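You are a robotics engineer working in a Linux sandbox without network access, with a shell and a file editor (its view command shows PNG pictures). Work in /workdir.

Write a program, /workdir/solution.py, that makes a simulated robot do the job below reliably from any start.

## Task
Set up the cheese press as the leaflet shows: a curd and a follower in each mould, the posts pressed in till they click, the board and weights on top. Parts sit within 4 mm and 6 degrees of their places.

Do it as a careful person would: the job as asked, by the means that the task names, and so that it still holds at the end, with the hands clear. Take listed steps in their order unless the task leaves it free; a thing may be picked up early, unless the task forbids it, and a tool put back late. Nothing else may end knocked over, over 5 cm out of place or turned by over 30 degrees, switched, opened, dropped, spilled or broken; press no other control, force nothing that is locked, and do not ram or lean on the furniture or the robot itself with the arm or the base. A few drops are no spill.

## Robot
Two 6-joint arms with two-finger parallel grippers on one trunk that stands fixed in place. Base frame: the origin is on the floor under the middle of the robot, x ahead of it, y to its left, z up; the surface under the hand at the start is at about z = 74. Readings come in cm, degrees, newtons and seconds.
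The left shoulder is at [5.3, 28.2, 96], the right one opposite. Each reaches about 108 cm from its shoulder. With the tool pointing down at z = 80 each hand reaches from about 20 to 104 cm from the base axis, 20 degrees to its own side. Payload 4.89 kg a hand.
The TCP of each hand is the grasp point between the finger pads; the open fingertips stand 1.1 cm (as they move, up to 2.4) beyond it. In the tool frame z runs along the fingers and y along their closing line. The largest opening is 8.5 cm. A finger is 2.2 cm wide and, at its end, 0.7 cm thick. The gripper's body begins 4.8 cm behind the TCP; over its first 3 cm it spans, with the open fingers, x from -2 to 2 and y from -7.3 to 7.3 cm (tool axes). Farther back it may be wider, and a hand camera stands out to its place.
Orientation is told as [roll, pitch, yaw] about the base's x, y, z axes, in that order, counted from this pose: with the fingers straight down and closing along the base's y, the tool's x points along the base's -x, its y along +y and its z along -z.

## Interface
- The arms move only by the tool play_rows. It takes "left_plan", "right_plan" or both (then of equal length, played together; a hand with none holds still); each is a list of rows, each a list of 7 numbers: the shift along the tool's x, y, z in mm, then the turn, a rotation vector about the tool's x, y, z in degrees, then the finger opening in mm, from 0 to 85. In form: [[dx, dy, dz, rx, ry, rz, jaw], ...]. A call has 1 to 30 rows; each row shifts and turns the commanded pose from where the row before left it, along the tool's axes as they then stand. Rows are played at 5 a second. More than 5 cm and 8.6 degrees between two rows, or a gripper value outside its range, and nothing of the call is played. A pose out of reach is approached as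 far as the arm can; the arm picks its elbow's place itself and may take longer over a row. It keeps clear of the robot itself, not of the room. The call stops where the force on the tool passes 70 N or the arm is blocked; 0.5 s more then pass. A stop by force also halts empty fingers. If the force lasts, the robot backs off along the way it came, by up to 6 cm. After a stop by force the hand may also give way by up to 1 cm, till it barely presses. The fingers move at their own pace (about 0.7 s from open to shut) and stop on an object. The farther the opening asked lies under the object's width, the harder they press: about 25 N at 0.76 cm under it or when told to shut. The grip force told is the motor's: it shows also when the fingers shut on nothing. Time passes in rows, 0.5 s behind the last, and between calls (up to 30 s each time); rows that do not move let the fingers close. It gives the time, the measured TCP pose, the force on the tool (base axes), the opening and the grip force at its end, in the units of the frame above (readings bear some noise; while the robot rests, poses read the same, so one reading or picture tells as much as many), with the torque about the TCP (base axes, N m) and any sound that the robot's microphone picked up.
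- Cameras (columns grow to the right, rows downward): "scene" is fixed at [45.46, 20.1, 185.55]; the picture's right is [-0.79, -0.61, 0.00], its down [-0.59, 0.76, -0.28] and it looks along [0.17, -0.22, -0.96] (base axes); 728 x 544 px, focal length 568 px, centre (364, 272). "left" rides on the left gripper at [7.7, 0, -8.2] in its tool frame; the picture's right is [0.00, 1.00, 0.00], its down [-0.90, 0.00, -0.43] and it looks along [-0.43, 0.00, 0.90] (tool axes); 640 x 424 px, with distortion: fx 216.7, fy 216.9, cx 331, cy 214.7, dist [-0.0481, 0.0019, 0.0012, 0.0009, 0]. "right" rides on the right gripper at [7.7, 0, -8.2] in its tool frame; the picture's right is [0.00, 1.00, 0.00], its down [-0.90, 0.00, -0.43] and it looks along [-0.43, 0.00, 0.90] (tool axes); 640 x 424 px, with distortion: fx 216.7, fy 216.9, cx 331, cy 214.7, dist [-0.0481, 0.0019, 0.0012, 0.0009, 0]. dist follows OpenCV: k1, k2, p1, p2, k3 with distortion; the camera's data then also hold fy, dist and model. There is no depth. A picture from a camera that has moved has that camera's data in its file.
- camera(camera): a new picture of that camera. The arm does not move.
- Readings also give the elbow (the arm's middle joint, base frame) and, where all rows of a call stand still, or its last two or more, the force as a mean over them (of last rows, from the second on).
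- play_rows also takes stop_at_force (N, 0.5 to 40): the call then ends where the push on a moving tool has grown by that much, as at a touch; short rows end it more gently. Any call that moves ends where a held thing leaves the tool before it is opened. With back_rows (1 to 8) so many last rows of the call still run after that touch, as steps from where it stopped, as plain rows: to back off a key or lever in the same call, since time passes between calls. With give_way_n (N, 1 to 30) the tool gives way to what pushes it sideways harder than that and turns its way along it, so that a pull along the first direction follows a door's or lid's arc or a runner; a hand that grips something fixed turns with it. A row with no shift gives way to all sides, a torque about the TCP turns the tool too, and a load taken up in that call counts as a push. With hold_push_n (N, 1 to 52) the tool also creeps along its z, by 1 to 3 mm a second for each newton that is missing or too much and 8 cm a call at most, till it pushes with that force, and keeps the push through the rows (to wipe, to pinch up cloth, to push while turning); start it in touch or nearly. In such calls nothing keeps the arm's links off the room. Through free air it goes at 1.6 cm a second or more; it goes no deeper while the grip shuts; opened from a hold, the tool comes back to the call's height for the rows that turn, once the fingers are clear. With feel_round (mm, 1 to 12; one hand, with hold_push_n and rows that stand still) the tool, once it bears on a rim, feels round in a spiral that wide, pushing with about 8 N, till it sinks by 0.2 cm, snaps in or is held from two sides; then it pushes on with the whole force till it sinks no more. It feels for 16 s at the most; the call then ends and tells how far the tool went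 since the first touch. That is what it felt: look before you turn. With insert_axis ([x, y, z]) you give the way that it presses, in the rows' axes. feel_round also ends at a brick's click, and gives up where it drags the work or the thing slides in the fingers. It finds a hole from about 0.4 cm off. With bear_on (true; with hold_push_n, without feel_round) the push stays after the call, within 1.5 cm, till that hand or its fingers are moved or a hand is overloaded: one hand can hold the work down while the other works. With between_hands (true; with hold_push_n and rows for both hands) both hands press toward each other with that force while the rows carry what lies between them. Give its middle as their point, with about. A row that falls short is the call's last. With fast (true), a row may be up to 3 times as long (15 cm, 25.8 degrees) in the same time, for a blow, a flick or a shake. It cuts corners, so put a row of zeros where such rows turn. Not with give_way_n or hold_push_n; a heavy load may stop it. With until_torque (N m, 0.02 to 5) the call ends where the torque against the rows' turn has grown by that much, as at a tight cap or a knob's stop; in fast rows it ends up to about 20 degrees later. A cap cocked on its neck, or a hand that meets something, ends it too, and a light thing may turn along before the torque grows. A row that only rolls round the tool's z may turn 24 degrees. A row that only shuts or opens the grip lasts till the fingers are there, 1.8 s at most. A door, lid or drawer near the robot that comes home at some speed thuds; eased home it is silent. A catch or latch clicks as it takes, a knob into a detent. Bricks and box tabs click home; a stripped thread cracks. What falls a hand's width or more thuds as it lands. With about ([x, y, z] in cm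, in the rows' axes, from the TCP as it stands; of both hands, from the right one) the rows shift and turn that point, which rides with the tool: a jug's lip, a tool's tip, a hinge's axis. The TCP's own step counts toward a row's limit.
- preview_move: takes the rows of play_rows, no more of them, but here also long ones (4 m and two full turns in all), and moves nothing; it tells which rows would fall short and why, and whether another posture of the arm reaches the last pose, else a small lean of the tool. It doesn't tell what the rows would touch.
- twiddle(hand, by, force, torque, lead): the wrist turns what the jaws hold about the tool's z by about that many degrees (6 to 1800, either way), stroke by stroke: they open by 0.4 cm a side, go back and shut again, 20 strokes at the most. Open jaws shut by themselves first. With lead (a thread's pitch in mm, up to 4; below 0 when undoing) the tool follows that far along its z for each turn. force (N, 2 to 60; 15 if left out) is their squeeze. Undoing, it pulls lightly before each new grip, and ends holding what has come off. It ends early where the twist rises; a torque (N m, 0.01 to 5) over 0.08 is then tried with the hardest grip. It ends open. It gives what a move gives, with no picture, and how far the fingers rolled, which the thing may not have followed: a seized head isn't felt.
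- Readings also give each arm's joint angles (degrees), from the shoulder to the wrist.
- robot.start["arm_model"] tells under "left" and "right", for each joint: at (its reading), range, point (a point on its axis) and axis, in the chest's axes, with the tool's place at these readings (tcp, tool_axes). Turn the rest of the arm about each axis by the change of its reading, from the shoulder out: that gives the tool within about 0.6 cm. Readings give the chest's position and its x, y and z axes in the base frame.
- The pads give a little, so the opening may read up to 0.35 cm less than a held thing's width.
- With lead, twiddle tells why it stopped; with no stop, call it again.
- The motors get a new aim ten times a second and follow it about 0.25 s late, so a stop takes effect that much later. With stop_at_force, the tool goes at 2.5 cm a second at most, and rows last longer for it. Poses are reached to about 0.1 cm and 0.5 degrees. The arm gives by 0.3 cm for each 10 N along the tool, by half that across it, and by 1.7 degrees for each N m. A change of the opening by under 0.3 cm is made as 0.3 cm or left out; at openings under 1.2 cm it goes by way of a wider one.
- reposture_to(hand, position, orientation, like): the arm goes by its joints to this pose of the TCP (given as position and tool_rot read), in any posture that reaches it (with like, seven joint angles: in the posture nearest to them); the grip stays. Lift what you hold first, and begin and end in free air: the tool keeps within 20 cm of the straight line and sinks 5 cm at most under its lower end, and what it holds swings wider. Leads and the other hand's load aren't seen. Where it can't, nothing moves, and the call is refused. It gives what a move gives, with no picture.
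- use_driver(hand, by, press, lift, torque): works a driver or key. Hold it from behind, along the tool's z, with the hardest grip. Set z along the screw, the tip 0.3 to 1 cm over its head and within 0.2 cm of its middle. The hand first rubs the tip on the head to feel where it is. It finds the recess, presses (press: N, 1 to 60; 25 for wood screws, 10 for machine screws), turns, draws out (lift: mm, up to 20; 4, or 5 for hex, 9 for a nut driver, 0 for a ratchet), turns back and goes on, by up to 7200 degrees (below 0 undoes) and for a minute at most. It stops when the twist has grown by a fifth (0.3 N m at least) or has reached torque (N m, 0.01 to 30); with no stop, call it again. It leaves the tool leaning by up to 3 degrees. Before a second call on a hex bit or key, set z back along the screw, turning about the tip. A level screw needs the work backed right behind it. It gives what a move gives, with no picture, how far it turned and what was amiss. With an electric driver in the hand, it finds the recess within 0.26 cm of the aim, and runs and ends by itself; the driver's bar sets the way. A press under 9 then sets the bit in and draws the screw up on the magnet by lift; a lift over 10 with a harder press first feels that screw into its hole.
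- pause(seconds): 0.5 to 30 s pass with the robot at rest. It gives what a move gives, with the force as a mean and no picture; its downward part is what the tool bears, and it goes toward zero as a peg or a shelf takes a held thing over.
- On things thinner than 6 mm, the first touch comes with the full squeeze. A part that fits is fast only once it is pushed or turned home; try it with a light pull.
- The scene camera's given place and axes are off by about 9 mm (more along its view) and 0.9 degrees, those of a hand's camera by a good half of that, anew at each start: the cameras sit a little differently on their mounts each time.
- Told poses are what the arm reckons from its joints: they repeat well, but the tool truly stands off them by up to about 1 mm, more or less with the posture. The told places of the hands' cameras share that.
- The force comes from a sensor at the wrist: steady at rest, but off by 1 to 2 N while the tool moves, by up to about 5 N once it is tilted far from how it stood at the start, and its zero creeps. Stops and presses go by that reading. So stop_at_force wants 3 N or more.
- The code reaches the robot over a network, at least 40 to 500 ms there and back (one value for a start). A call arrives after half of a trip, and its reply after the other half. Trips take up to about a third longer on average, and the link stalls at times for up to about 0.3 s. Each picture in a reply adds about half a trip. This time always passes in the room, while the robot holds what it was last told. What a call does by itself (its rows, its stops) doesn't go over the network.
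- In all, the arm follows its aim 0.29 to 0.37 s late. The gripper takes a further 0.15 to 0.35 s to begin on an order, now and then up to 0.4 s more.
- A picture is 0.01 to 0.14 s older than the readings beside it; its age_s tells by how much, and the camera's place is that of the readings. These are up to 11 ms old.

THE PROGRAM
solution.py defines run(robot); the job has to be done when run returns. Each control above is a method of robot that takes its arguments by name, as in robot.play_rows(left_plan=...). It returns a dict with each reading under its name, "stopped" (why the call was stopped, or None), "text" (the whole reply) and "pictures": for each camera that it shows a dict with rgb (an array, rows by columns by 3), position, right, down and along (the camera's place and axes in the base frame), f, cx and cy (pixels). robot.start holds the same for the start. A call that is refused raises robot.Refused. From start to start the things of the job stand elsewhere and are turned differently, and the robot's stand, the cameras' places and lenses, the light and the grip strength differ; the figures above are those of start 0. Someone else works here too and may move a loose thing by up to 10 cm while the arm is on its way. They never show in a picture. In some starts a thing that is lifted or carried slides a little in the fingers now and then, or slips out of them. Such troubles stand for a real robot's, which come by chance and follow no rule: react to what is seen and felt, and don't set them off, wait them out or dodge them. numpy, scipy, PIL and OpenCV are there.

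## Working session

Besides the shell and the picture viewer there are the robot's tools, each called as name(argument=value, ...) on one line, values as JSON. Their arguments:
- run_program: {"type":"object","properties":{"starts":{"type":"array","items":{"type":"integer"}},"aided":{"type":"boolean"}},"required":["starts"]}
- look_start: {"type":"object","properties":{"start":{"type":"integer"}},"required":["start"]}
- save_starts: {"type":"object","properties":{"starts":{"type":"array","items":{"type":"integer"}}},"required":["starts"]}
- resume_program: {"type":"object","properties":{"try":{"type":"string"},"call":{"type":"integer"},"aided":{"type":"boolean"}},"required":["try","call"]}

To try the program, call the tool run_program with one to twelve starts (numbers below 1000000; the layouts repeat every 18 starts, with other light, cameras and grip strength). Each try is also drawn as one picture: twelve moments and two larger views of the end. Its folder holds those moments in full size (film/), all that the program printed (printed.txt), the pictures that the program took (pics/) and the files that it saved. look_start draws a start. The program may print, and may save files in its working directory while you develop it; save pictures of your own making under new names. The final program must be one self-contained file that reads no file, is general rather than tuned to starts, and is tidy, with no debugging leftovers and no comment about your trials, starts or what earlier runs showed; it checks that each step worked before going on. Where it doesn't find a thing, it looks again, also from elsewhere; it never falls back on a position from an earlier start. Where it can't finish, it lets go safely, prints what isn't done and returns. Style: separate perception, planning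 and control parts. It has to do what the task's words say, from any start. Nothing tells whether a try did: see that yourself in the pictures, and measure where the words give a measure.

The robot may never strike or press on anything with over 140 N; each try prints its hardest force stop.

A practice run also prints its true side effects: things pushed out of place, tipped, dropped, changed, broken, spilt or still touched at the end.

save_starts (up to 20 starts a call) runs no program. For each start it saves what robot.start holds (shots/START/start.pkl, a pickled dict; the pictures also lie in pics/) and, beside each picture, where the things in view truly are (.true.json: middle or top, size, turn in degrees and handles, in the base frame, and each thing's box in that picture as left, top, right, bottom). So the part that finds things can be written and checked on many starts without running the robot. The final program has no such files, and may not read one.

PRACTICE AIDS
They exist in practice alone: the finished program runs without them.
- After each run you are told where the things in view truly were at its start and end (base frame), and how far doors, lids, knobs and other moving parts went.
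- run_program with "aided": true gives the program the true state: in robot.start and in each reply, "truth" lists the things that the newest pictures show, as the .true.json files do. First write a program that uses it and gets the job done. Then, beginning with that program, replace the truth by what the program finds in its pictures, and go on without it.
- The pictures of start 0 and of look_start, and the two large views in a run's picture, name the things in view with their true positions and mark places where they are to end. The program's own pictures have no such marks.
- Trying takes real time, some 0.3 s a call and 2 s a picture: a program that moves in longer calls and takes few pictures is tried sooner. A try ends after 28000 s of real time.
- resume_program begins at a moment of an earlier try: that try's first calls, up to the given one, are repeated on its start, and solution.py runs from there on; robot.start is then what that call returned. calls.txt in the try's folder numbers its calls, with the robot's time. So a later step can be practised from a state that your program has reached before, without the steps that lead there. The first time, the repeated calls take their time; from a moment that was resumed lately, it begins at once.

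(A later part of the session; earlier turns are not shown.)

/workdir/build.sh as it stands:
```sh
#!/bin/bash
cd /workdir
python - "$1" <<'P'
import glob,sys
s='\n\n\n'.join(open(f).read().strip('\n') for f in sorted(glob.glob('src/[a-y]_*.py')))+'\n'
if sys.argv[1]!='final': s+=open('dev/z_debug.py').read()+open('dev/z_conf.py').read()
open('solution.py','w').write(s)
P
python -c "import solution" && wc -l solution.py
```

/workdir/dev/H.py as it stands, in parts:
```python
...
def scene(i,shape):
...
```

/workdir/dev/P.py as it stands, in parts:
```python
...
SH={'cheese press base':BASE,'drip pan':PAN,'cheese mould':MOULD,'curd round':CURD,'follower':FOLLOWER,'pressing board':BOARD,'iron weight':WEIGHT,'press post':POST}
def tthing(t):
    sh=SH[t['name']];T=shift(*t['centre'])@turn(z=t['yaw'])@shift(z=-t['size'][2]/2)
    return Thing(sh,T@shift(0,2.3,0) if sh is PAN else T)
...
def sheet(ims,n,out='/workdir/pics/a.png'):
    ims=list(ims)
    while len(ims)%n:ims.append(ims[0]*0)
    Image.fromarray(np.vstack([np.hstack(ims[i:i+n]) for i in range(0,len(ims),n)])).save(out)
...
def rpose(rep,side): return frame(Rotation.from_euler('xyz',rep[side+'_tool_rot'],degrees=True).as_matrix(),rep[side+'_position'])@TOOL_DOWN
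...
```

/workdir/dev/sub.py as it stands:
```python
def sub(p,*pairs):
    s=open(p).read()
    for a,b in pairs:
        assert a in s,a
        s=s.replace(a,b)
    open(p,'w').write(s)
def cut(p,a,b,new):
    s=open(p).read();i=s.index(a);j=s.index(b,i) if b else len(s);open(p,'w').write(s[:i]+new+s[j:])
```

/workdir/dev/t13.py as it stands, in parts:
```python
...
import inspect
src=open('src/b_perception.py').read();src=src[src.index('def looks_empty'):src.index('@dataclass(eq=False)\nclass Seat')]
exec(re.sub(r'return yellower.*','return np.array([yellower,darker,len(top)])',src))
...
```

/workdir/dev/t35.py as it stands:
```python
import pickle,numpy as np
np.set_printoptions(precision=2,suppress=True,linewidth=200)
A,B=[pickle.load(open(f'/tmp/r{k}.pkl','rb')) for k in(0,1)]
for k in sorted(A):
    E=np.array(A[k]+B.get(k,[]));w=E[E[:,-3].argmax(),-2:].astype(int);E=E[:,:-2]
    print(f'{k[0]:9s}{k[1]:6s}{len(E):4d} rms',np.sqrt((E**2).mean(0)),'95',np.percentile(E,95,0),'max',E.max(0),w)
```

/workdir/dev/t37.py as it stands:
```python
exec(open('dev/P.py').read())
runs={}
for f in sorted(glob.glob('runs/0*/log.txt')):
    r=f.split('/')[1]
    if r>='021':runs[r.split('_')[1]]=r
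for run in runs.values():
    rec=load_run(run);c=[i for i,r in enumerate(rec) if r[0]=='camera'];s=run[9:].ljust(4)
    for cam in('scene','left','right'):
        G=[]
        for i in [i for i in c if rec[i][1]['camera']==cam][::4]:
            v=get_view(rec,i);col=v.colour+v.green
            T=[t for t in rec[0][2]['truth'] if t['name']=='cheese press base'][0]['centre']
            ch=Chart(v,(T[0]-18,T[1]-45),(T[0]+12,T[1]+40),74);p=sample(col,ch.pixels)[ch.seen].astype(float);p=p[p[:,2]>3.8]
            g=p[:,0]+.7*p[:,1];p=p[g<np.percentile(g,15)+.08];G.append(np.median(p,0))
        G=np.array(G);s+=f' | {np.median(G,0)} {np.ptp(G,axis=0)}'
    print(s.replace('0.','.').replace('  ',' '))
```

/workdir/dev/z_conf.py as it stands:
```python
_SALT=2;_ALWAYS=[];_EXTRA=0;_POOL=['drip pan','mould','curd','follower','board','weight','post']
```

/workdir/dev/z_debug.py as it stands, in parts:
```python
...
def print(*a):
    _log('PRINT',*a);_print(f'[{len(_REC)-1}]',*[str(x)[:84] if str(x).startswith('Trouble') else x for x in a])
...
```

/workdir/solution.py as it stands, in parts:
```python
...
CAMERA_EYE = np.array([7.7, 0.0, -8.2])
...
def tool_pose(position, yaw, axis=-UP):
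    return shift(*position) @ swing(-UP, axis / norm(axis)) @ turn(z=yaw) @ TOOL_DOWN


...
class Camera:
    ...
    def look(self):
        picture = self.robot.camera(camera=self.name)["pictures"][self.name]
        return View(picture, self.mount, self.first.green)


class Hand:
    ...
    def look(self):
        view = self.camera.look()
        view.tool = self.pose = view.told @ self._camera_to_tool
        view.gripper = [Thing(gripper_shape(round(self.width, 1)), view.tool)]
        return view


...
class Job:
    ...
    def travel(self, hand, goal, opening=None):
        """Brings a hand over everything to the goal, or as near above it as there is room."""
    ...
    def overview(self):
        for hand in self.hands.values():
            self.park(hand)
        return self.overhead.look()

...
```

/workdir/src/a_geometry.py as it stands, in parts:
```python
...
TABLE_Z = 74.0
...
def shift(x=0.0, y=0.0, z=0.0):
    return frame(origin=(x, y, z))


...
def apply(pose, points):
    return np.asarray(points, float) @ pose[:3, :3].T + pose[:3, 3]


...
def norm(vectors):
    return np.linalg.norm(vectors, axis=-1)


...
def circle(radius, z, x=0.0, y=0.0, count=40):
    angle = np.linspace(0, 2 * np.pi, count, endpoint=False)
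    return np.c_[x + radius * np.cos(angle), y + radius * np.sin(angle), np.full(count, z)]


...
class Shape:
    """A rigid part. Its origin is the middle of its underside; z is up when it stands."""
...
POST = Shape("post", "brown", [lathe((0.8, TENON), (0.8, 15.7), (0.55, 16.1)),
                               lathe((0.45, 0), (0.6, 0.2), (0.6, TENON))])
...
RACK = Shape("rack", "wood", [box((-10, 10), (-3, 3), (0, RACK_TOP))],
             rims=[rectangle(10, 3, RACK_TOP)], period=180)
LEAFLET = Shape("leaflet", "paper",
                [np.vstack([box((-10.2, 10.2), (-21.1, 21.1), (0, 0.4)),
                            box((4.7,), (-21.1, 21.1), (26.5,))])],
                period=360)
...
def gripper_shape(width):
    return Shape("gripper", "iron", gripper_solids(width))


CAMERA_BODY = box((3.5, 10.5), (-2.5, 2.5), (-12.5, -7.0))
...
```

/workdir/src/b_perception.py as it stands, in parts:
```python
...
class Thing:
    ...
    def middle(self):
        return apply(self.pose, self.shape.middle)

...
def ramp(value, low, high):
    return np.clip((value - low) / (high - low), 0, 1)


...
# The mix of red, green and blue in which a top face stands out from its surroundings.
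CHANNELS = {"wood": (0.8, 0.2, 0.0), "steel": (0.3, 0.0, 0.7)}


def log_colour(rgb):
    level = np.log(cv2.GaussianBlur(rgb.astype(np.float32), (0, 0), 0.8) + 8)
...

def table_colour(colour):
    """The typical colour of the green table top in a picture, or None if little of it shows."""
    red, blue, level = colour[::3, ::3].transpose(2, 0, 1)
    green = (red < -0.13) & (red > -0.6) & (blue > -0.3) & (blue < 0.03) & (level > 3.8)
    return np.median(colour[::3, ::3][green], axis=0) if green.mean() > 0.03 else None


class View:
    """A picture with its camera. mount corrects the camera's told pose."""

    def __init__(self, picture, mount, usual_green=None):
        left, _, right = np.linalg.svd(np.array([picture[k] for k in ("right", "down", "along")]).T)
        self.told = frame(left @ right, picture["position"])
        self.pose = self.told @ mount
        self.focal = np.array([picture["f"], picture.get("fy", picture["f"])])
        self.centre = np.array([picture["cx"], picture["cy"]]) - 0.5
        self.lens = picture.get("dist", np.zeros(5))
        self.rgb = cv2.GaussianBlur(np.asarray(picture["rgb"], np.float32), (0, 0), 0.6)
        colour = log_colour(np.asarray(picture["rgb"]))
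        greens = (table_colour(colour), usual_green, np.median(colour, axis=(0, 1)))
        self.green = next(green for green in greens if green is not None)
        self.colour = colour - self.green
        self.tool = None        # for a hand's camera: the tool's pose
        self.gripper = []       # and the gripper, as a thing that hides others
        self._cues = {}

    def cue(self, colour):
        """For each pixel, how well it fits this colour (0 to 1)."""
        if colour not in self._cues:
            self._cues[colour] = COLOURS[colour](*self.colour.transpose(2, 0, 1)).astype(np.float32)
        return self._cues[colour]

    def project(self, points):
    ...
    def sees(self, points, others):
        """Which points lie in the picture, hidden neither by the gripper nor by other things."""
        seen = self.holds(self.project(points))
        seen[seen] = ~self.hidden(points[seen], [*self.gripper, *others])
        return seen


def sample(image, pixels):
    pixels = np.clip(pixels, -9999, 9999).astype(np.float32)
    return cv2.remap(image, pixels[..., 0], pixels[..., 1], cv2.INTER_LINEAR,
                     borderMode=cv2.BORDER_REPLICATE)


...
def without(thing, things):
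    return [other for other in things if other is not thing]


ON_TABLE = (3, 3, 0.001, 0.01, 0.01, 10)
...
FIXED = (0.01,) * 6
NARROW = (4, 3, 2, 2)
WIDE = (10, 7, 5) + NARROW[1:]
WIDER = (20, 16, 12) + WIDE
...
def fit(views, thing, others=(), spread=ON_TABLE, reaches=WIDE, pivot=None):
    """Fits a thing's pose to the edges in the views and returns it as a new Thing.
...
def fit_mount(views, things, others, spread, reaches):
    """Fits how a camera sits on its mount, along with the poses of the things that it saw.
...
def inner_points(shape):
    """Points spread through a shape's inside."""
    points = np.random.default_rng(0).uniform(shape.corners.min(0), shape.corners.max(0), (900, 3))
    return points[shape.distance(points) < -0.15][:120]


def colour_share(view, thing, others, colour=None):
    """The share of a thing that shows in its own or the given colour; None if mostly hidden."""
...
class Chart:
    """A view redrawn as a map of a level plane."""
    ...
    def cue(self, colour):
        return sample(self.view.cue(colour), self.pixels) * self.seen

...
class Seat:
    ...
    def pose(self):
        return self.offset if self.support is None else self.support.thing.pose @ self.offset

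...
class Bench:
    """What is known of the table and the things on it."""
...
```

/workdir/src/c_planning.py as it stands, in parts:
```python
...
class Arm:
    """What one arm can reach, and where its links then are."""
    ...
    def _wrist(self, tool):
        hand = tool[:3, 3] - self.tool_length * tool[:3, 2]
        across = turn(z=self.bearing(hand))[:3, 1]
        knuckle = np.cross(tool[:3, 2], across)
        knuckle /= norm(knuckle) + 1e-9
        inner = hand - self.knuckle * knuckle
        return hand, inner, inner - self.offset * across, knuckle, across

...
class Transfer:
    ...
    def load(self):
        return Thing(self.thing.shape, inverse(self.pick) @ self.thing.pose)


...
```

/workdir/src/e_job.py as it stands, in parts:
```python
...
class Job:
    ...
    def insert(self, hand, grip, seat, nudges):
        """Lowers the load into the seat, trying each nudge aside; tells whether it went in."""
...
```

```bash
cd /workdir && sed -i 's/^            g=p\[:,0\]/            if len(p)<2000:continue\n            g=p[:,0]/' dev/t37.py && python dev/t37.py 2>&1 | tail -32
```

```text
numpy/_core/fromnumeric.py:3860: RuntimeWarning: Mean of empty slice.
  return _methods._mean(a, axis=axis, dtype=dtype,
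numpy/_core/_methods.py:144: RuntimeWarning: invalid value encountered in scalar divide
  ret = ret.dtype.type(ret / rcount)
15  | [-.26 -.11 4.96] [.01 .  .06] | [-.24 -.11 4.8 ] [.03 .01 .22] | [-.23 -.11 4.87] [.02 .01 .33]
16  | [-.24 -.13 4.75] [.01 .  .08] | [-.22 -.13 4.84] [.38 .2 .34] | [-.3 -.12 4.72] [.03 .01 .45]
17  | [-.17 -.17 4.71] [.01 .  .1 ] | [-.21 -.13 4.75] [.36 .14 .43] | [-.2 -.16 4.88] [.05 .04 .47]
4  | [-.21 -.16 4.78] [.  .  .05] | [-.22 -.13 4.8 ] [.04 .02 .34] | [-.21 -.14 4.84] [.03 .04 .42]
5  | [-.26 -.09 4.92] [.  .  .06] | [-.24 -.1  4.9 ] [.02 .02 .23] | [-.23 -.12 4.9 ] [.05 .04 .2 ]
6  | [-.21 -.17 4.94] [.  .01 .04] | [-.21 -.15 4.82] [.33 .11 .36] | [-.17 -.18 4.85] [.02 .04 .35]
100 | [-.18 -.15 4.87] [.  .  .01] | [-.2 -.13 4.89] [.02 .01 .14] | [-.21 -.14 4.95] [.02 .01 .2 ]
101 | [-.24 -.1  4.66] [. . .] | [-.18 -.13 4.73] [.02 .01 .11] | [-.2 -.12 4.83] [.03 .02 .38]
102 | [-.24 -.11 4.72] [.  .  .02] | [-.27 -.11 4.72] [.03 .01 .24] | [-.24 -.11 4.48] [.01 .02 .17]
103 | [-.19 -.16 4.81] [.  .  .01] | [-.23 -.14 4.97] [.02 .01 .1 ] | [-.2 -.15 4.84] [.05 .02 .3 ]
104 | [-.2 -.17 4.82] [.  .  .01] | [-.2 -.16 4.8 ] [.02 .02 .22] | [-.17 -.17 4.77] [.03 .03 .26]
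105 | [-.21 -.04 5.01] [. . .] | [-.21 -.13 4.83] [.03 .01 .13] | [-.23 -.11 4.96] [.02 .02 .24]
106 | [-.23 -.13 4.72] [. . .] | [-.21 -.13 4.82] [.02 .02 .22] | [-.25 -.13 4.72] [.03 .01 .27]
107 | [-.15 -.2  4.74] [.  .  .02] | [-.21 -.14 4.83] [.04 .02 .3 ] | [-.15 -.2  4.95] [.04 .02 .38]
108 | [-.23 -.12 4.81] [.  .  .04] | [-.16 -.16 4.63] [.03 .02 .34] | [-.21 -.07 4.81] [.03 .02 .23]
109 | [-.16 -.19 4.75] [.  .  .02] | [-.18 -.17 4.89] [.03 .02 .21] | [-.23 -.14 4.82] [.03 .01 .27]
Traceback (most recent call last):
  File "/workdir/dev/t37.py", line 16, in <module>
    G=np.array(G);s+=f' | {np.median(G,0)} {np.ptp(G,axis=0)}'
                                            ~~~~~~^^^^^^^^^^
ValueError: zero-size array to reduction operation maximum which has no identity
```

save_starts(starts=[320,321,322,323,324,325,326,327,328,329,330,331,332,333,334,335,336,337,338,339])

```text
shots/320: start.pkl, pics/000_scene.true.json, pics/000_right.true.json, pics/000_left.true.json
shots/321: start.pkl, pics/000_scene.true.json, pics/000_right.true.json, pics/000_left.true.json
shots/322: start.pkl, pics/000_scene.true.json, pics/000_right.true.json, pics/000_left.true.json
shots/323: start.pkl, pics/000_scene.true.json, pics/000_right.true.json, pics/000_left.true.json
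shots/324: start.pkl, pics/000_scene.true.json, pics/000_right.true.json, pics/000_left.true.json
shots/325: start.pkl, pics/000_scene.true.json, pics/000_right.true.json, pics/000_left.true.json
shots/326: start.pkl, pics/000_scene.true.json, pics/000_right.true.json, pics/000_left.true.json
shots/327: start.pkl, pics/000_scene.true.json, pics/000_right.true.json, pics/000_left.true.json
shots/328: start.pkl, pics/000_scene.true.json, pics/000_right.true.json, pics/000_left.true.json
shots/329: start.pkl, pics/000_scene.true.json, pics/000_right.true.json, pics/000_left.true.json
shots/330: start.pkl, pics/000_scene.true.json, pics/000_right.true.json, pics/000_left.true.json
shots/331: start.pkl, pics/000_scene.true.json, pics/000_right.true.json, pics/000_left.true.json
shots/332: start.pkl, pics/000_scene.true.json, pics/000_right.true.json, pics/000_left.true.json
shots/333: start.pkl, pics/000_scene.true.json, pics/000_right.true.json, pics/000_left.true.json
shots/334: start.pkl, pics/000_scene.true.json, pics/000_right.true.json, pics/000_left.true.json
shots/335: start.pkl, pics/000_scene.true.json, pics/000_right.true.json, pics/000_left.true.json
shots/336: start.pkl, pics/000_scene.true.json, pics/000_right.true.json, pics/000_left.true.json
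shots/337: start.pkl, pics/000_scene.true.json, pics/000_right.true.json, pics/000_left.true.json
shots/338: start.pkl, pics/000_scene.true.json, pics/000_right.true.json, pics/000_left.true.json
shots/339: start.pkl, pics/000_scene.true.json, pics/000_right.true.json, pics/000_left.true.json
```

save_starts(starts=[340,341,342,343,344,345,346,347,348,349,350,351,352,353,354,355,356,357,358,359])

```text
shots/340: start.pkl, pics/000_scene.true.json, pics/000_right.true.json, pics/000_left.true.json
shots/341: start.pkl, pics/000_scene.true.json, pics/000_right.true.json, pics/000_left.true.json
shots/342: start.pkl, pics/000_scene.true.json, pics/000_right.true.json, pics/000_left.true.json
shots/343: start.pkl, pics/000_scene.true.json, pics/000_right.true.json, pics/000_left.true.json
shots/344: start.pkl, pics/000_scene.true.json, pics/000_right.true.json, pics/000_left.true.json
shots/345: start.pkl, pics/000_scene.true.json, pics/000_right.true.json, pics/000_left.true.json
shots/346: start.pkl, pics/000_scene.true.json, pics/000_right.true.json, pics/000_left.true.json
shots/347: start.pkl, pics/000_scene.true.json, pics/000_right.true.json, pics/000_left.true.json
shots/348: start.pkl, pics/000_scene.true.json, pics/000_right.true.json, pics/000_left.true.json
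shots/349: start.pkl, pics/000_scene.true.json, pics/000_right.true.json, pics/000_left.true.json
shots/350: start.pkl, pics/000_scene.true.json, pics/000_right.true.json, pics/000_left.true.json
shots/351: start.pkl, pics/000_scene.true.json, pics/000_right.true.json, pics/000_left.true.json
shots/352: start.pkl, pics/000_scene.true.json, pics/000_right.true.json, pics/000_left.true.json
shots/353: start.pkl, pics/000_scene.true.json, pics/000_right.true.json, pics/000_left.true.json
shots/354: start.pkl, pics/000_scene.true.json, pics/000_right.true.json, pics/000_left.true.json
shots/355: start.pkl, pics/000_scene.true.json, pics/000_right.true.json, pics/000_left.true.json
shots/356: start.pkl, pics/000_scene.true.json, pics/000_right.true.json, pics/000_left.true.json
shots/357: start.pkl, pics/000_scene.true.json, pics/000_right.true.json, pics/000_left.true.json
shots/358: start.pkl, pics/000_scene.true.json, pics/000_right.true.json, pics/000_left.true.json
shots/359: start.pkl, pics/000_scene.true.json, pics/000_right.true.json, pics/000_left.true.json
```

save_starts(starts=[360,361,362,363,364,365,366,367,368,369,370,371,372,373,374,375,376,377,378,379])

```text
shots/360: start.pkl, pics/000_scene.true.json, pics/000_right.true.json, pics/000_left.true.json
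shots/361: start.pkl, pics/000_scene.true.json, pics/000_right.true.json, pics/000_left.true.json
shots/362: start.pkl, pics/000_scene.true.json, pics/000_right.true.json, pics/000_left.true.json
shots/363: start.pkl, pics/000_scene.true.json, pics/000_right.true.json, pics/000_left.true.json
shots/364: start.pkl, pics/000_scene.true.json, pics/000_right.true.json, pics/000_left.true.json
shots/365: start.pkl, pics/000_scene.true.json, pics/000_right.true.json, pics/000_left.true.json
shots/366: start.pkl, pics/000_scene.true.json, pics/000_right.true.json, pics/000_left.true.json
shots/367: start.pkl, pics/000_scene.true.json, pics/000_right.true.json, pics/000_left.true.json
shots/368: start.pkl, pics/000_scene.true.json, pics/000_right.true.json, pics/000_left.true.json
shots/369: start.pkl, pics/000_scene.true.json, pics/000_right.true.json, pics/000_left.true.json
shots/370: start.pkl, pics/000_scene.true.json, pics/000_right.true.json, pics/000_left.true.json
shots/371: start.pkl, pics/000_scene.true.json, pics/000_right.true.json, pics/000_left.true.json
shots/372: start.pkl, pics/000_scene.true.json, pics/000_right.true.json, pics/000_left.true.json
shots/373: start.pkl, pics/000_scene.true.json, pics/000_right.true.json, pics/000_left.true.json
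shots/374: start.pkl, pics/000_scene.true.json, pics/000_right.true.json, pics/000_left.true.json
shots/375: start.pkl, pics/000_scene.true.json, pics/000_right.true.json, pics/000_left.true.json
shots/376: start.pkl, pics/000_scene.true.json, pics/000_right.true.json, pics/000_left.true.json
shots/377: start.pkl, pics/000_scene.true.json, pics/000_right.true.json, pics/000_left.true.json
shots/378: start.pkl, pics/000_scene.true.json, pics/000_right.true.json, pics/000_left.true.json
shots/379: start.pkl, pics/000_scene.true.json, pics/000_right.true.json, pics/000_left.true.json
```

save_starts(starts=[380,381,382,383,384,385,386,387,388,389,390,391,392,393,394,395,396,397,398,214])

```text
shots/380: start.pkl, pics/000_scene.true.json, pics/000_right.true.json, pics/000_left.true.json
shots/381: start.pkl, pics/000_scene.true.json, pics/000_right.true.json, pics/000_left.true.json
shots/382: start.pkl, pics/000_scene.true.json, pics/000_right.true.json, pics/000_left.true.json
shots/383: start.pkl, pics/000_scene.true.json, pics/000_right.true.json, pics/000_left.true.json
shots/384: start.pkl, pics/000_scene.true.json, pics/000_right.true.json, pics/000_left.true.json
shots/385: start.pkl, pics/000_scene.true.json, pics/000_right.true.json, pics/000_left.true.json
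shots/386: start.pkl, pics/000_scene.true.json, pics/000_right.true.json, pics/000_left.true.json
shots/387: start.pkl, pics/000_scene.true.json, pics/000_right.true.json, pics/000_left.true.json
shots/388: start.pkl, pics/000_scene.true.json, pics/000_right.true.json, pics/000_left.true.json
shots/389: start.pkl, pics/000_scene.true.json, pics/000_right.true.json, pics/000_left.true.json
shots/390: start.pkl, pics/000_scene.true.json, pics/000_right.true.json, pics/000_left.true.json
shots/391: start.pkl, pics/000_scene.true.json, pics/000_right.true.json, pics/000_left.true.json
shots/392: start.pkl, pics/000_scene.true.json, pics/000_right.true.json, pics/000_left.true.json
shots/393: start.pkl, pics/000_scene.true.json, pics/000_right.true.json, pics/000_left.true.json
shots/394: start.pkl, pics/000_scene.true.json, pics/000_right.true.json, pics/000_left.true.json
shots/395: start.pkl, pics/000_scene.true.json, pics/000_right.true.json, pics/000_left.true.json
shots/396: start.pkl, pics/000_scene.true.json, pics/000_right.true.json, pics/000_left.true.json
shots/397: start.pkl, pics/000_scene.true.json, pics/000_right.true.json, pics/000_left.true.json
shots/398: start.pkl, pics/000_scene.true.json, pics/000_right.true.json, pics/000_left.true.json
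shots/214: start.pkl, pics/000_scene.true.json, pics/000_right.true.json, pics/000_left.true.json
```

```bash
cd /workdir && cat > dev/t38.py <<'P'
exec(open('dev/P.py').read())
R=[];ims={}
for d in sorted(glob.glob('shots/*'),key=lambda d:int(d[6:])):
    st=pickle.load(open(d+'/start.pkl','rb'))
    for k,cam in enumerate(('scene','left','right')):
        v=View(st['pictures'][cam],np.eye(4));col=v.colour+v.green
        ch=Chart(v,(55,-45),(95,45),74);p=sample(col,ch.pixels)[ch.seen].astype(float);n=len(p);p=p[p[:,2]>3.8]
        H=cv2.GaussianBlur(np.histogram2d(p[:,0],p[:,1],200,[(-1,1)]*2)[0],(0,0),2);mode=(np.array(np.unravel_index(H.argmax(),H.shape))-99.5)/100
        g=p[:,0]+.7*p[:,1];q=p[g<np.percentile(g,15)+.08]
        near=(abs(p[:,:2]-mode)<.08).all(1)
        R.append([int(d[6:]),k,*mode,*np.median(q,0),near.sum()/n,*p[near].std(0),(v.rgb.max(2)>250).mean()])
R=np.array(R);np.save('/tmp/tint.npy',R)
for k in range(3):print(np.percentile(R[R[:,1]==k,2:],[0,5,50,95,100],axis=0))
print(R[norm(R[:,2:4]-R[:,4:6])>.04])
S=R[R[:,1]==0];print(S[np.argsort(S[:,4])[[0,1,2,-5,-4,-3,-2,-1]]][:,[0,4,5,6]].T)
S=R[R[:,1]>0];print(S[np.argsort(S[:,4])[[0,1,2,-5,-4,-3,-2,-1]]][:,[0,1,4,5,6]].T)
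P
python dev/t38.py
```

```text
[[-0.32 -0.21 -0.32 -0.21  4.53  0.31  0.02  0.01  0.12  0.  ]
 [-0.29 -0.18 -0.29 -0.19  4.66  0.36  0.02  0.01  0.13  0.  ]
 [-0.21 -0.14 -0.22 -0.14  4.79  0.5   0.02  0.02  0.15  0.01]
 [-0.17 -0.08 -0.17 -0.08  4.94  0.58  0.03  0.03  0.19  0.07]
 [-0.09  0.04 -0.08  0.04  5.05  0.61  0.03  0.03  0.2   0.19]]
[[-0.3  -0.2  -0.3  -0.21  4.61  0.38  0.02  0.01  0.11  0.  ]
 [-0.26 -0.17 -0.25 -0.18  4.64  0.4   0.02  0.01  0.12  0.  ]
 [-0.21 -0.14 -0.22 -0.14  4.8   0.47  0.02  0.02  0.15  0.  ]
 [-0.17 -0.09 -0.17 -0.09  4.98  0.54  0.02  0.03  0.17  0.08]
 [-0.15 -0.07 -0.15 -0.07  5.16  0.56  0.02  0.03  0.21  0.14]]
[[-0.38 -0.23 -0.37 -0.22  4.58  0.36  0.02  0.01  0.11  0.  ]
 [-0.27 -0.18 -0.27 -0.18  4.73  0.39  0.02  0.01  0.12  0.  ]
 [-0.21 -0.14 -0.22 -0.14  4.87  0.48  0.02  0.02  0.14  0.02]
 [-0.17 -0.1  -0.17 -0.1   5.04  0.55  0.02  0.02  0.17  0.08]
 [-0.14 -0.03 -0.14 -0.02  5.08  0.58  0.02  0.03  0.19  0.13]]
[]
[[  0.   346.   311.   351.   366.   320.    11.   214.  ]
 [ -0.32  -0.31  -0.3   -0.17  -0.17  -0.16  -0.16  -0.08]
 [ -0.06  -0.08  -0.09  -0.15  -0.19  -0.16  -0.18  -0.2 ]
 [  4.86   4.81   4.87   4.64   4.77   4.84   4.9    4.81]]
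[[386.   327.    16.   378.   383.    14.   302.   389.  ]
 [  2.     2.     2.     2.     1.     1.     2.     2.  ]
 [ -0.37  -0.34  -0.3   -0.15  -0.15  -0.15  -0.14  -0.14]
 [ -0.02  -0.08  -0.12  -0.17  -0.21  -0.2   -0.17  -0.22]
 [  4.85   4.87   4.72   4.9    4.66   4.98   5.02   4.82]]
```

```bash
cd /workdir && python - <<'P'
import sys;sys.path.insert(0,'dev')
from sub import *
cut('src/b_perception.py','def table_colour(','class View:','''def commonest(colours):
    """The commonest tint among the colours that aren't dark, with the usual brightness."""
    red, blue, level = colours[colours[..., 2] > DARK].T
    counts, bins, _ = np.histogram2d(red, blue, np.linspace(-1, 1, 201))
    peak = np.unravel_index(cv2.GaussianBlur(counts, (0, 0), 2).argmax(), counts.shape)
    return np.append(bins[list(peak)], np.median(level))


def table_colour(colours, usual):
    """The colour of the green table top in a picture; the usual one if little of it shows."""
    green = (abs(colours - usual)[..., :2].max(axis=-1) < 0.1) & (colours[..., 2] > DARK)
    return np.median(colours[green], axis=0) if green.mean() > 0.03 else usual


''')
sub('src/b_perception.py',('''        greens = (table_colour(colour), usual_green, np.median(colour, axis=(0, 1)))
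        self.green = next(green for green in greens if green is not None)
''','''        if usual_green is None:
            usual_green = commonest(sample(colour, self.project(WORK_AREA)))
        self.green = table_colour(colour[::3, ::3], usual_green)
'''),('''CHANNELS = {"wood": (0.8, 0.2, 0.0), "steel": (0.3, 0.0, 0.7)}
''','''CHANNELS = {"wood": (0.8, 0.2, 0.0), "steel": (0.3, 0.0, 0.7)}
DARK = 3.8
WORK_AREA = (55, -45), (95, 45)     # a patch before the robot that is mostly bare table
'''),('''            usual_green = commonest(sample(colour, self.project(WORK_AREA)))
''','''            chart = Chart(self, *WORK_AREA, TABLE_Z)
            usual_green = commonest(sample(colour, chart.pixels)[chart.seen])
'''))
open('dev/t39.py','w').write('''exec(open('dev/P.py').read())
R=[]
for d in sorted(glob.glob('shots/*'),key=lambda d:int(d[6:]))[int(sys.argv[1])::2]:
    st=pickle.load(open(d+'/start.pkl','rb'));allt={}
    for cam in('scene','left','right'):
        tr=json.load(open(f'{d}/pics/000_{cam}.true.json'));tr=tr if isinstance(tr,list) else tr['things']
        for t in tr:
            if t['name'] in SH:allt[tuple(t['centre'])]=tthing(t)
    T=list(allt.values());table=None
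    for k,cam in enumerate(('scene','left','right')):
        v=View(st['pictures'][cam],np.eye(4))
        if k:v.tool=rpose(st,cam);v.gripper=[Thing(gripper_shape(8.5),v.tool)]
        else:
            for side in('left','right'):
                a=Arm(st,side);tool=rpose(st,side);h,i,w,_,_=a._wrist(tool);el=np.array(st[side+'_elbow']);ball=np.vstack([circle(8,0,count=8),circle(5,6,count=6),circle(5,-6,count=6)])
                v.gripper+=[Thing(gripper_shape(8.5),tool),Thing(Shape('c','iron',[CAMERA_BODY]),tool)]+[Thing(Shape('l','iron',[np.vstack([ball,ball+q-p])]),shift(*p)) for p,q in((h,i),(i,w),(w,el))]
        marks=[t for t in T if t.shape is not POST and v.sees(t.middle[None],[])[0]]
        res=[]
        for dz in(0,1.3,-1.3):
            for rs in(WIDE,WIDER):v.pose=v.told@shift(z=dz);res.append(fit_mount([v],marks,[],FIXED,rs))
        m,_,ag=max(res,key=lambda r:r[2][0]);v.pose=v.told@m
        if not k:b=Bench(v);table=b.table;leaf=[t for t in b.things if t.shape is LEAFLET];R.append((int(d[6:]),k,'table',cv2.contourArea(table)/1e4,len(leaf) and leaf[0].match,ag[0]))
        if not k:
            for t in b.things:
                if t.shape not in(RACK,LEAFLET,POST) and not any(u.shape is t.shape and norm(u.middle-t.middle)<2 for u in T):print('false',d,t.shape.name,t.middle,round(t.match,2))
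        for t in T:
            pts=apply(t.pose,inner_points(t.shape))
            if v.sees(pts,without(t,T)).mean()<.95 or (k and norm((t.middle-v.pose[:3,3])[:2])>26):continue
            f=fit([v],t,T,ON_TABLE,NARROW);s=1
            if not k:s=max([u.match or 1 for u in b.things if u.shape is t.shape and norm(u.middle-t.middle)<1.5],default=0)
            R.append((int(d[6:]),k,t.shape.name,f.match,colour_share(v,t,T) or 0,s))
pickle.dump(R,open(f'/tmp/s{sys.argv[1]}.pkl','wb'))
''')
open('dev/t40.py','w').write('''import pickle,numpy as np
np.set_printoptions(precision=2,suppress=True,linewidth=200)
R=sum([pickle.load(open(f'/tmp/s{k}.pkl','rb')) for k in(0,1)],[])
for hand in(0,1):
    for n in sorted({r[2] for r in R}):
        A=np.array([(r[0],r[1],*r[3:]) for r in R if r[2]==n and (r[1]>0)==hand])
        if len(A):print('hand' if hand else 'scene',n.ljust(8),len(A),*[f"| {np.percentile(A[:,c],[0,3,50])} "+','.join(f'{int(a[0])}{"slr"[int(a[1])]}' for a in A[np.argsort(A[:,c])[:2]]) for c in(2,3,4)[:3-hand]])
''')
P
time (OMP_NUM_THREADS=1 timeout 570 python dev/t39.py 0 > /tmp/a0.txt 2>&1 & OMP_NUM_THREADS=1 timeout 570 python dev/t39.py 1 > /tmp/a1.txt 2>&1; wait); tail -20 /tmp/a0.txt /tmp/a1.txt 2>/dev/null || cat /tmp/a0.txt /tmp/a1.txt | tail -30; python dev/t40.py
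```

```text
false shots/344 drip pan [ 47.16 -29.68  75.  ] 0.44
false shots/346 drip pan [ 56.92 -19.89  75.  ] 0.51
false shots/346 curd [ 93.38 -32.79  76.  ] 0.43
false shots/354 drip pan [ 56.33 -14.92  75.  ] 0.42
false shots/362 drip pan [89.33 -5.7  75.  ] 0.46
false shots/368 curd [ 69.16 -37.58  76.  ] 0.44
false shots/372 drip pan [ 56.3  -14.91  75.  ] 0.42
false shots/374 curd [ 71.57 -31.15  76.  ] 0.97
false shots/374 curd [ 82.69 -44.92  76.  ] 0.97
false shots/374 weight [67.69  6.45 75.35] 0.94
false shots/374 weight [ 69.18 -14.29  75.35] 0.94
false shots/374 board [80.39 16.98 76.4 ] 0.93
false shots/374 drip pan [104.68 -49.51  75.  ] 0.89
false shots/374 weight [66.34 -2.54 75.35] 0.86
false shots/374 follower [ 93.42 -57.21  76.9 ] 0.86
false shots/374 base [ 93.76 -11.84  75.5 ] 0.85
false shots/374 follower [ 94.74 -31.64  76.9 ] 0.82
false shots/374 mould [79.29 -8.44 77.3 ] 0.76
false shots/374 mould [ 70.31 -51.31  77.3 ] 0.67
false shots/380 drip pan [ 47.11 -29.58  75.  ] 0.41
false shots/382 curd [ 76.53 -11.44  76.  ] 0.96
false shots/382 weight [83.15 10.7  75.35] 0.92
false shots/382 weight [56.21 40.85 75.35] 0.92
false shots/382 base [65.17  4.5  75.5 ] 0.91
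false shots/382 weight [53.58 22.92 75.35] 0.89
false shots/382 board [68.41 29.23 76.4 ] 0.77
false shots/382 mould [87.7   0.89 77.3 ] 0.72
false shots/382 drip pan [ 88.68 -31.62  75.  ] 0.71
false shots/386 drip pan [ 50.56 -23.62  75.  ] 0.5
false shots/396 curd [ 70.28 -31.13  76.  ] 0.41
scene base     92 | [0.28 0.69 0.99] 374s,382s | [0.79 0.97 1.  ] 341s,382s | [0.   0.72 0.93] 374s,382s
scene board    75 | [0.32 0.67 0.91] 374s,382s | [0.89 0.97 1.  ] 374s,382s | [0.   0.65 0.87] 382s,374s
scene curd     155 | [0.04 0.6  1.  ] 374s,374s | [0.21 0.88 1.  ] 214s,374s | [0.   0.   0.96] 214s,323s
scene drip pan 66 | [0.38 0.94 1.  ] 374s,302s | [0.57 0.9  0.98] 374s,323s | [0.   0.78 0.93] 374s,323s
scene follower 122 | [0.1  0.73 0.89] 374s,374s | [0.21 0.98 1.  ] 374s,374s | [0.   0.74 0.86] 374s,374s
scene mould    148 | [0.21 0.84 0.97] 374s,382s | [0.48 0.71 0.79] 374s,382s | [0.   0.   0.77] 349s,377s
scene post     414 | [0.08 0.8  0.92] 382s,382s | [0.09 0.83 0.93] 382s,382s | [0. 0. 1.] 0s,0s
scene table    118 | [0.61 0.73 0.89] 362s,349s | [0.   0.21 0.92] 341s,323s | [0.24 0.82 0.95] 374s,382s
scene weight   278 | [0.18 0.45 0.99] 2s,382s | [0.42 0.89 1.  ] 374s,382s | [0.   0.22 0.91] 2s,2s
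hand base     26 | [0.79 0.82 0.99] 355r,349r | [1. 1. 1.] 307r,389r
hand board    91 | [0.73 0.75 0.93] 322l,17l | [0.98 0.99 1.  ] 332l,368l
hand curd     180 | [0.51 0.66 1.  ] 301r,319r | [0.76 1.   1.  ] 389r,389r
hand drip pan 15 | [0.99 0.99 1.  ] 324r,315r | [0.96 0.96 0.98] 369r,314r
hand follower 105 | [0.74 0.77 0.88] 372r,313r | [0.98 1.   1.  ] 326r,398r
hand mould    132 | [0.75 0.78 0.9 ] 354l,301r | [0.68 0.7  0.8 ] 398r,331r
hand post     71 | [0.86 0.89 0.94] 323l,398l | [0.87 0.88 0.94] 398l,398l
hand weight   270 | [0.84 0.89 0.98] 344l,379l | [0.91 0.98 1.  ] 362l,349l
real	7m4.993s
user	13m12.692s
sys	0m2.687s
```

```bash
cd /workdir && cat > dev/t33.py <<'P'
exec(open('dev/P.py').read())
R=sum([pickle.load(open(f'/tmp/s{k}.pkl','rb')) for k in(0,1)],[])
print('leaflet',[(r[0],round(r[4],2)) for r in R if r[2]=='table' and r[4]<.75])
for n in('curd','mould','drip pan','weight','follower','post'):print(n,sorted({r[0] for r in R if r[2]==n and r[5]<.5}-{374,382}))
ims=[]
for s in(341,323,349,377):
    st=pickle.load(open(f'shots/{s}/start.pkl','rb'));v=View(st['pictures']['scene'],np.eye(4));print(s,v.green)
    ims+=[v.rgb.astype('u1')[:,200:],(np.dstack([v.cue('paper'),v.cue('table'),v.cue('cream')])*255).astype('u1')[:,200:]]
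sheet([cv2.resize(i,None,fx=.75,fy=.75,interpolation=cv2.INTER_AREA) for i in ims],4)
P
python dev/t33.py
```

```text
leaflet [(315, 0.69), (323, 0), (331, 0.55), (333, 0.49), (341, 0), (343, 0.59), (349, 0.55), (361, 0.5), (369, 0.51), (377, 0), (7, 0.53), (324, 0.52), (326, 0.42), (362, 0), (398, 0.51)]
curd [214, 311, 323, 324, 326, 337, 341, 369, 377]
mould [324, 326, 343, 349, 377]
drip pan []
weight [2, 324]
follower []
post [0, 2, 8, 9, 17, 305, 309, 311, 320, 345, 355, 368, 378, 385, 386, 396]
341 [-0.18 -0.15  4.75]
323 [-0.21 -0.16  4.68]
349 [-0.26 -0.12  4.86]
377 [-0.26 -0.11  4.78]
```

View /workdir/pics/a.png

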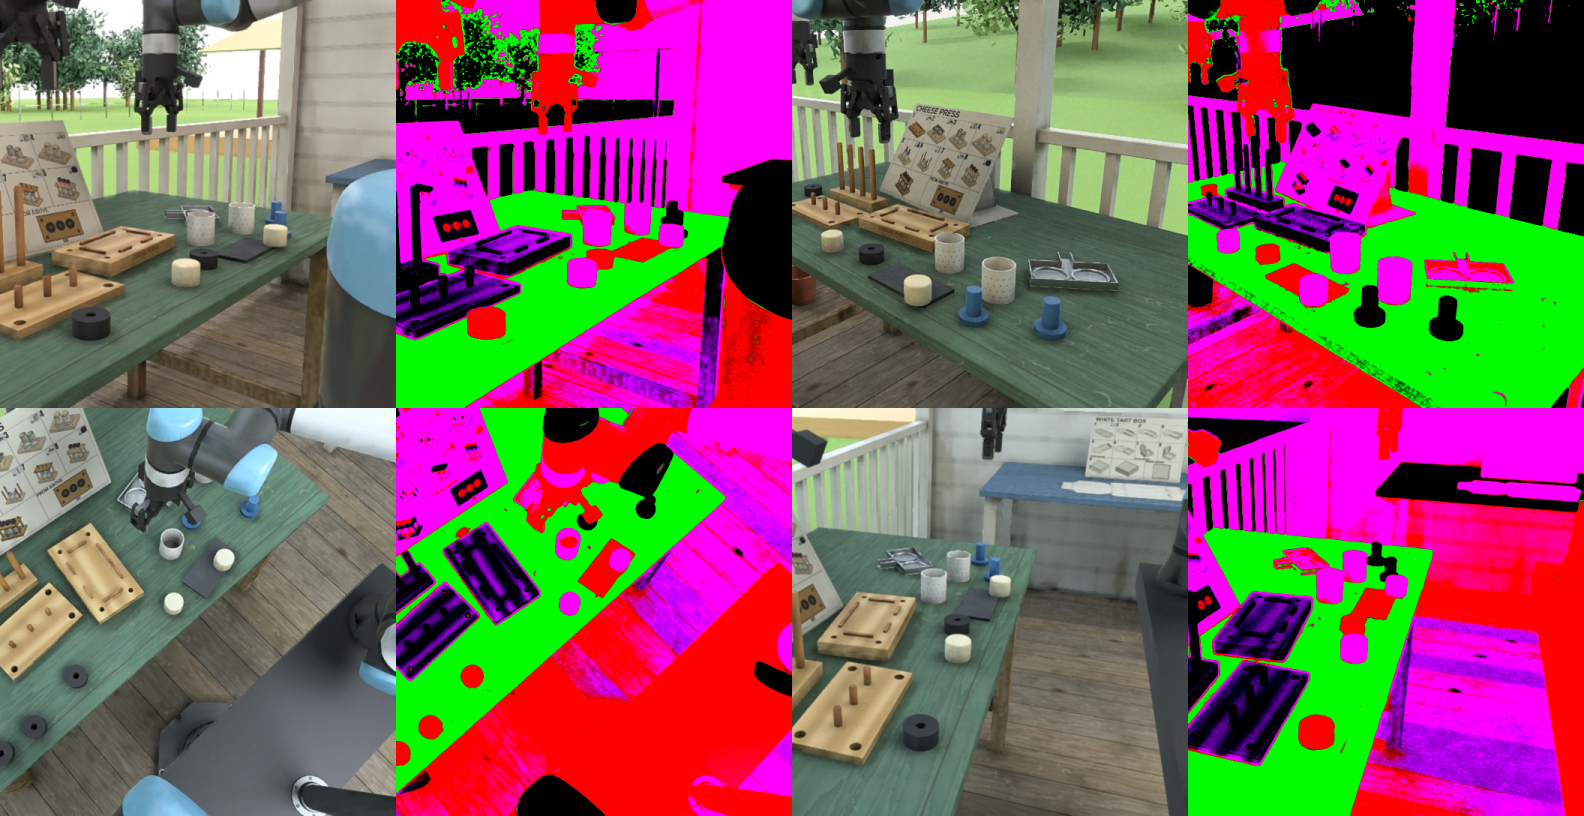

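```bash
cd /workdir && cat > dev/t33.py <<'P'
exec(open('dev/P.py').read())
L={}
for d in glob.glob('shots/*')+glob.glob('runs/02[23]*'):
    s=int(re.findall(r'\d+$',d)[0]);f=sorted(glob.glob(d+'/pics/*scene.json'))[0];j=json.load(open(f));L[s]=j
for k in range(18):
    print(k,' '.join(f"{s}:{j['position'][0]:.0f},{j['position'][1]:.0f},{j['position'][2]:.0f}" for s,j in sorted(L.items()) if s%18==k))
P
python dev/t33.py; grep -c . runs/023_start215/log.txt; grep "search <" runs/023_start215/log.txt | grep "^\[3\]" | sed 's/ h-*[0-9.]* t0.0//g; s/ tilt 0//g; s/search < add_standing//' | cut -c1-250 | head -9
```

```text
0 0:45,20,186 108:42,-1,189 216:39,10,187 306:38,19,184 324:27,-18,185 342:34,8,186 360:45,-12,190 378:32,12,184 396:23,15,218
1 1:31,-8,224 109:28,-5,186 217:29,-72,152 307:47,-12,191 325:40,23,188 343:31,55,171 361:14,107,160 379:33,-17,224 397:44,-10,191
2 2:16,2,220 110:33,-4,189 218:20,-1,185 308:13,-3,220 326:24,-3,187 344:33,-7,189 362:33,-5,189 380:29,3,187 398:27,-9,188
3 3:37,-1,190 111:23,24,220 219:34,-91,142 309:39,25,186 327:27,18,221 345:35,-11,190 363:18,-14,222 381:39,-20,190
4 4:42,24,187 220:42,-21,191 310:42,14,190 328:43,82,195 346:15,-8,220 364:46,-16,192 382:27,20,222
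5 5:45,-12,190 221:55,-85,148 311:41,20,186 329:47,-11,190 347:18,-7,218 365:12,-7,216 383:32,-23,221
6 6:53,8,186 222:37,8,181 312:52,-16,183 330:55,23,185 348:55,11,186 366:49,-21,181 384:36,-9,217
7 7:4,6,221 223:36,26,190 313:9,-3,223 331:19,-8,189 349:25,25,188 367:37,32,188 385:24,24,188
8 8:26,-26,186 314:40,-36,187 332:29,0,189 350:35,-4,191 368:35,14,189 386:19,-1,185
9 9:17,-11,220 315:21,-19,183 333:18,-3,183 351:29,5,187 369:35,78,143 387:25,10,185
10 10:38,-26,223 100:48,33,185 316:56,31,188 334:50,-8,192 352:52,-11,192 370:58,28,189 388:53,-15,192
11 11:31,7,186 101:44,5,191 317:45,-18,193 335:28,-26,224 353:34,-16,190 371:28,2,186 389:25,4,223
12 12:48,-14,190 102:54,-38,184 300:45,15,190 318:52,-24,189 336:44,14,190 354:28,-6,186 372:28,-6,186 390:51,-26,188
13 13:43,-8,192 103:33,-1,190 301:43,5,191 319:32,5,188 337:43,15,188 355:21,19,219 373:37,-21,191 391:52,21,188
14 14:51,-45,187 104:55,-19,193 212:50,4,190 302:44,-26,190 320:57,23,187 338:67,54,168 356:55,6,191 374:62,10,191 392:47,-16,191
15 15:60,-18,188 105:63,27,187 213:50,-15,187 303:62,9,190 321:53,25,186 339:59,13,189 357:43,5,186 375:55,29,185 393:57,-24,186
16 16:50,-22,188 106:22,-123,206 214:50,-19,189 304:53,-18,190 322:55,-22,189 340:54,-23,189 358:57,-75,156 376:49,-17,189 394:53,-10,191
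17 17:24,32,221 107:26,-4,192 215:17,-19,188 305:23,18,224 323:-3,-91,118 341:2,76,109 359:23,-2,190 377:33,84,127 395:2,-4,220
512
[3]  base: base m0.96 at [70.98 -9.32 75.8 ] ERR [-0.22  0.88  0.  ] dyaw 179.3 | base m0.30 at [68.83 22.44 75.8 ] ERR [-2.37 32.64 -0.  ] dyaw 86.3
[3]  board: board m0.92 at [63.44 18.18 76.4 ] ERR [-0.06  1.18 -0.  ] dyaw -0.4 | board m0.40 at [70.56 -9.89 76.4 ] ERR [  7.06 -26.89   0.  ] dyaw 4.3
[3]  rack: rack m0.81 at [75.91 19.82 75.3 ] | rack m0.60 at [ 67.33 -11.83  75.3 ] | rack m0.34 at [75.01 -6.68 75.3 ] | rack m0.30 at [60.18 19.44 75.3 ]
[3]  drip pan: drip pan m0.91 at [ 76.93 -48.14  75.  ] ERR [-0.67  0.86 -0.  ] dyaw -0.1 | drip pan m0.34 at [ 48.85 -28.7   75.  ] ERR [-28.75  20.3    0.  ] dyaw 138.8
[3]  curd: curd m0.96 at [50.99 -3.77 76.  ] ERR [-0.21  1.03 -0.  ] | curd m0.95 at [ 48.05 -35.35  76.  ] ERR [-0.25  0.85 -0.8 ] | curd m0.57 at [ 77.1  -51.77  76.  ] ERR [ 28.8  -15.57  -0.8 ] | curd m0.51 at [ 72.14 -45.8   76.  ] ERR [23.84 -9
[3]  mould: mould m0.82 at [ 62.73 -29.17  77.3 ] ERR [-0.37  0.93 -0.  ] | mould m0.79 at [ 59.99 -43.69  77.3 ] ERR [-0.51  0.91 -0.  ] | mould m0.44 at [ 74.72 -50.77  77.3 ] ERR [14.22 -6.17  0.  ] | mould m0.35 at [ 84.4  -15.69  77.3 ] ERR [21.
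[3]  follower: follower m0.87 at [ 56.62 -56.45  76.9 ] ERR [-0.58  0.95 -0.  ] | follower m0.86 at [ 50.82 -45.54  76.9 ] ERR [-0.58  0.96  0.  ]
[3]  weight: weight m0.93 at [50.91 21.91 75.35] ERR [-0.09  1.21  0.05] | weight m0.92 at [ 53.66 -14.71  75.35] ERR [-0.34  0.99  0.05] | weight m0.91 at [70.92 36.31 75.35] ERR [0.12 1.11 0.05] | weight m0.20 at [ 52.27 -34.1   75.35] ERR [ -1.73 
```

```bash
cd /workdir && python - <<'P'
import sys;sys.path.insert(0,'dev')
from sub import *
sub('src/b_perception.py',('''        self.colour = colour - self.green
''','''        self.colour = colour - self.green
        burnt = ramp(colour[..., 2:], 5.45, 5.55)     # a camera's cast is lost in the highlights
        self.colour[..., :2] += burnt * (self.green[:2] - PLAIN_GREEN)
'''),('''DARK = 3.8
''','''DARK = 3.8
PLAIN_GREEN = (-0.21, -0.14)        # the table's tint without a cast
'''))
P
./build.sh && cat >> solution.py <<'P'

def _build(self):
    self.overview()
    for side,poses in (('right',[(46,0,68,8),(40,0,56,14)]),('left',[(34,0,62,18),(50,0,76,5)])):
        hand=[h for h in self.hands.values() if h.side==side][0]
        for x,y,h,lean in poses:
            att=tool_pose((0,0,0),0,np.array([np.tan(np.radians(lean)),0,-1]))
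            tool=shift(*(np.array([x,y,TABLE_Z+h])-apply(att,CAMERA_EYE)))@att
            self.travel(hand,tool);hand.look()
    raise SystemError
Job.build=_build
_tb.format_exc=lambda:'end'
P
```

```text
2241 solution.py
```

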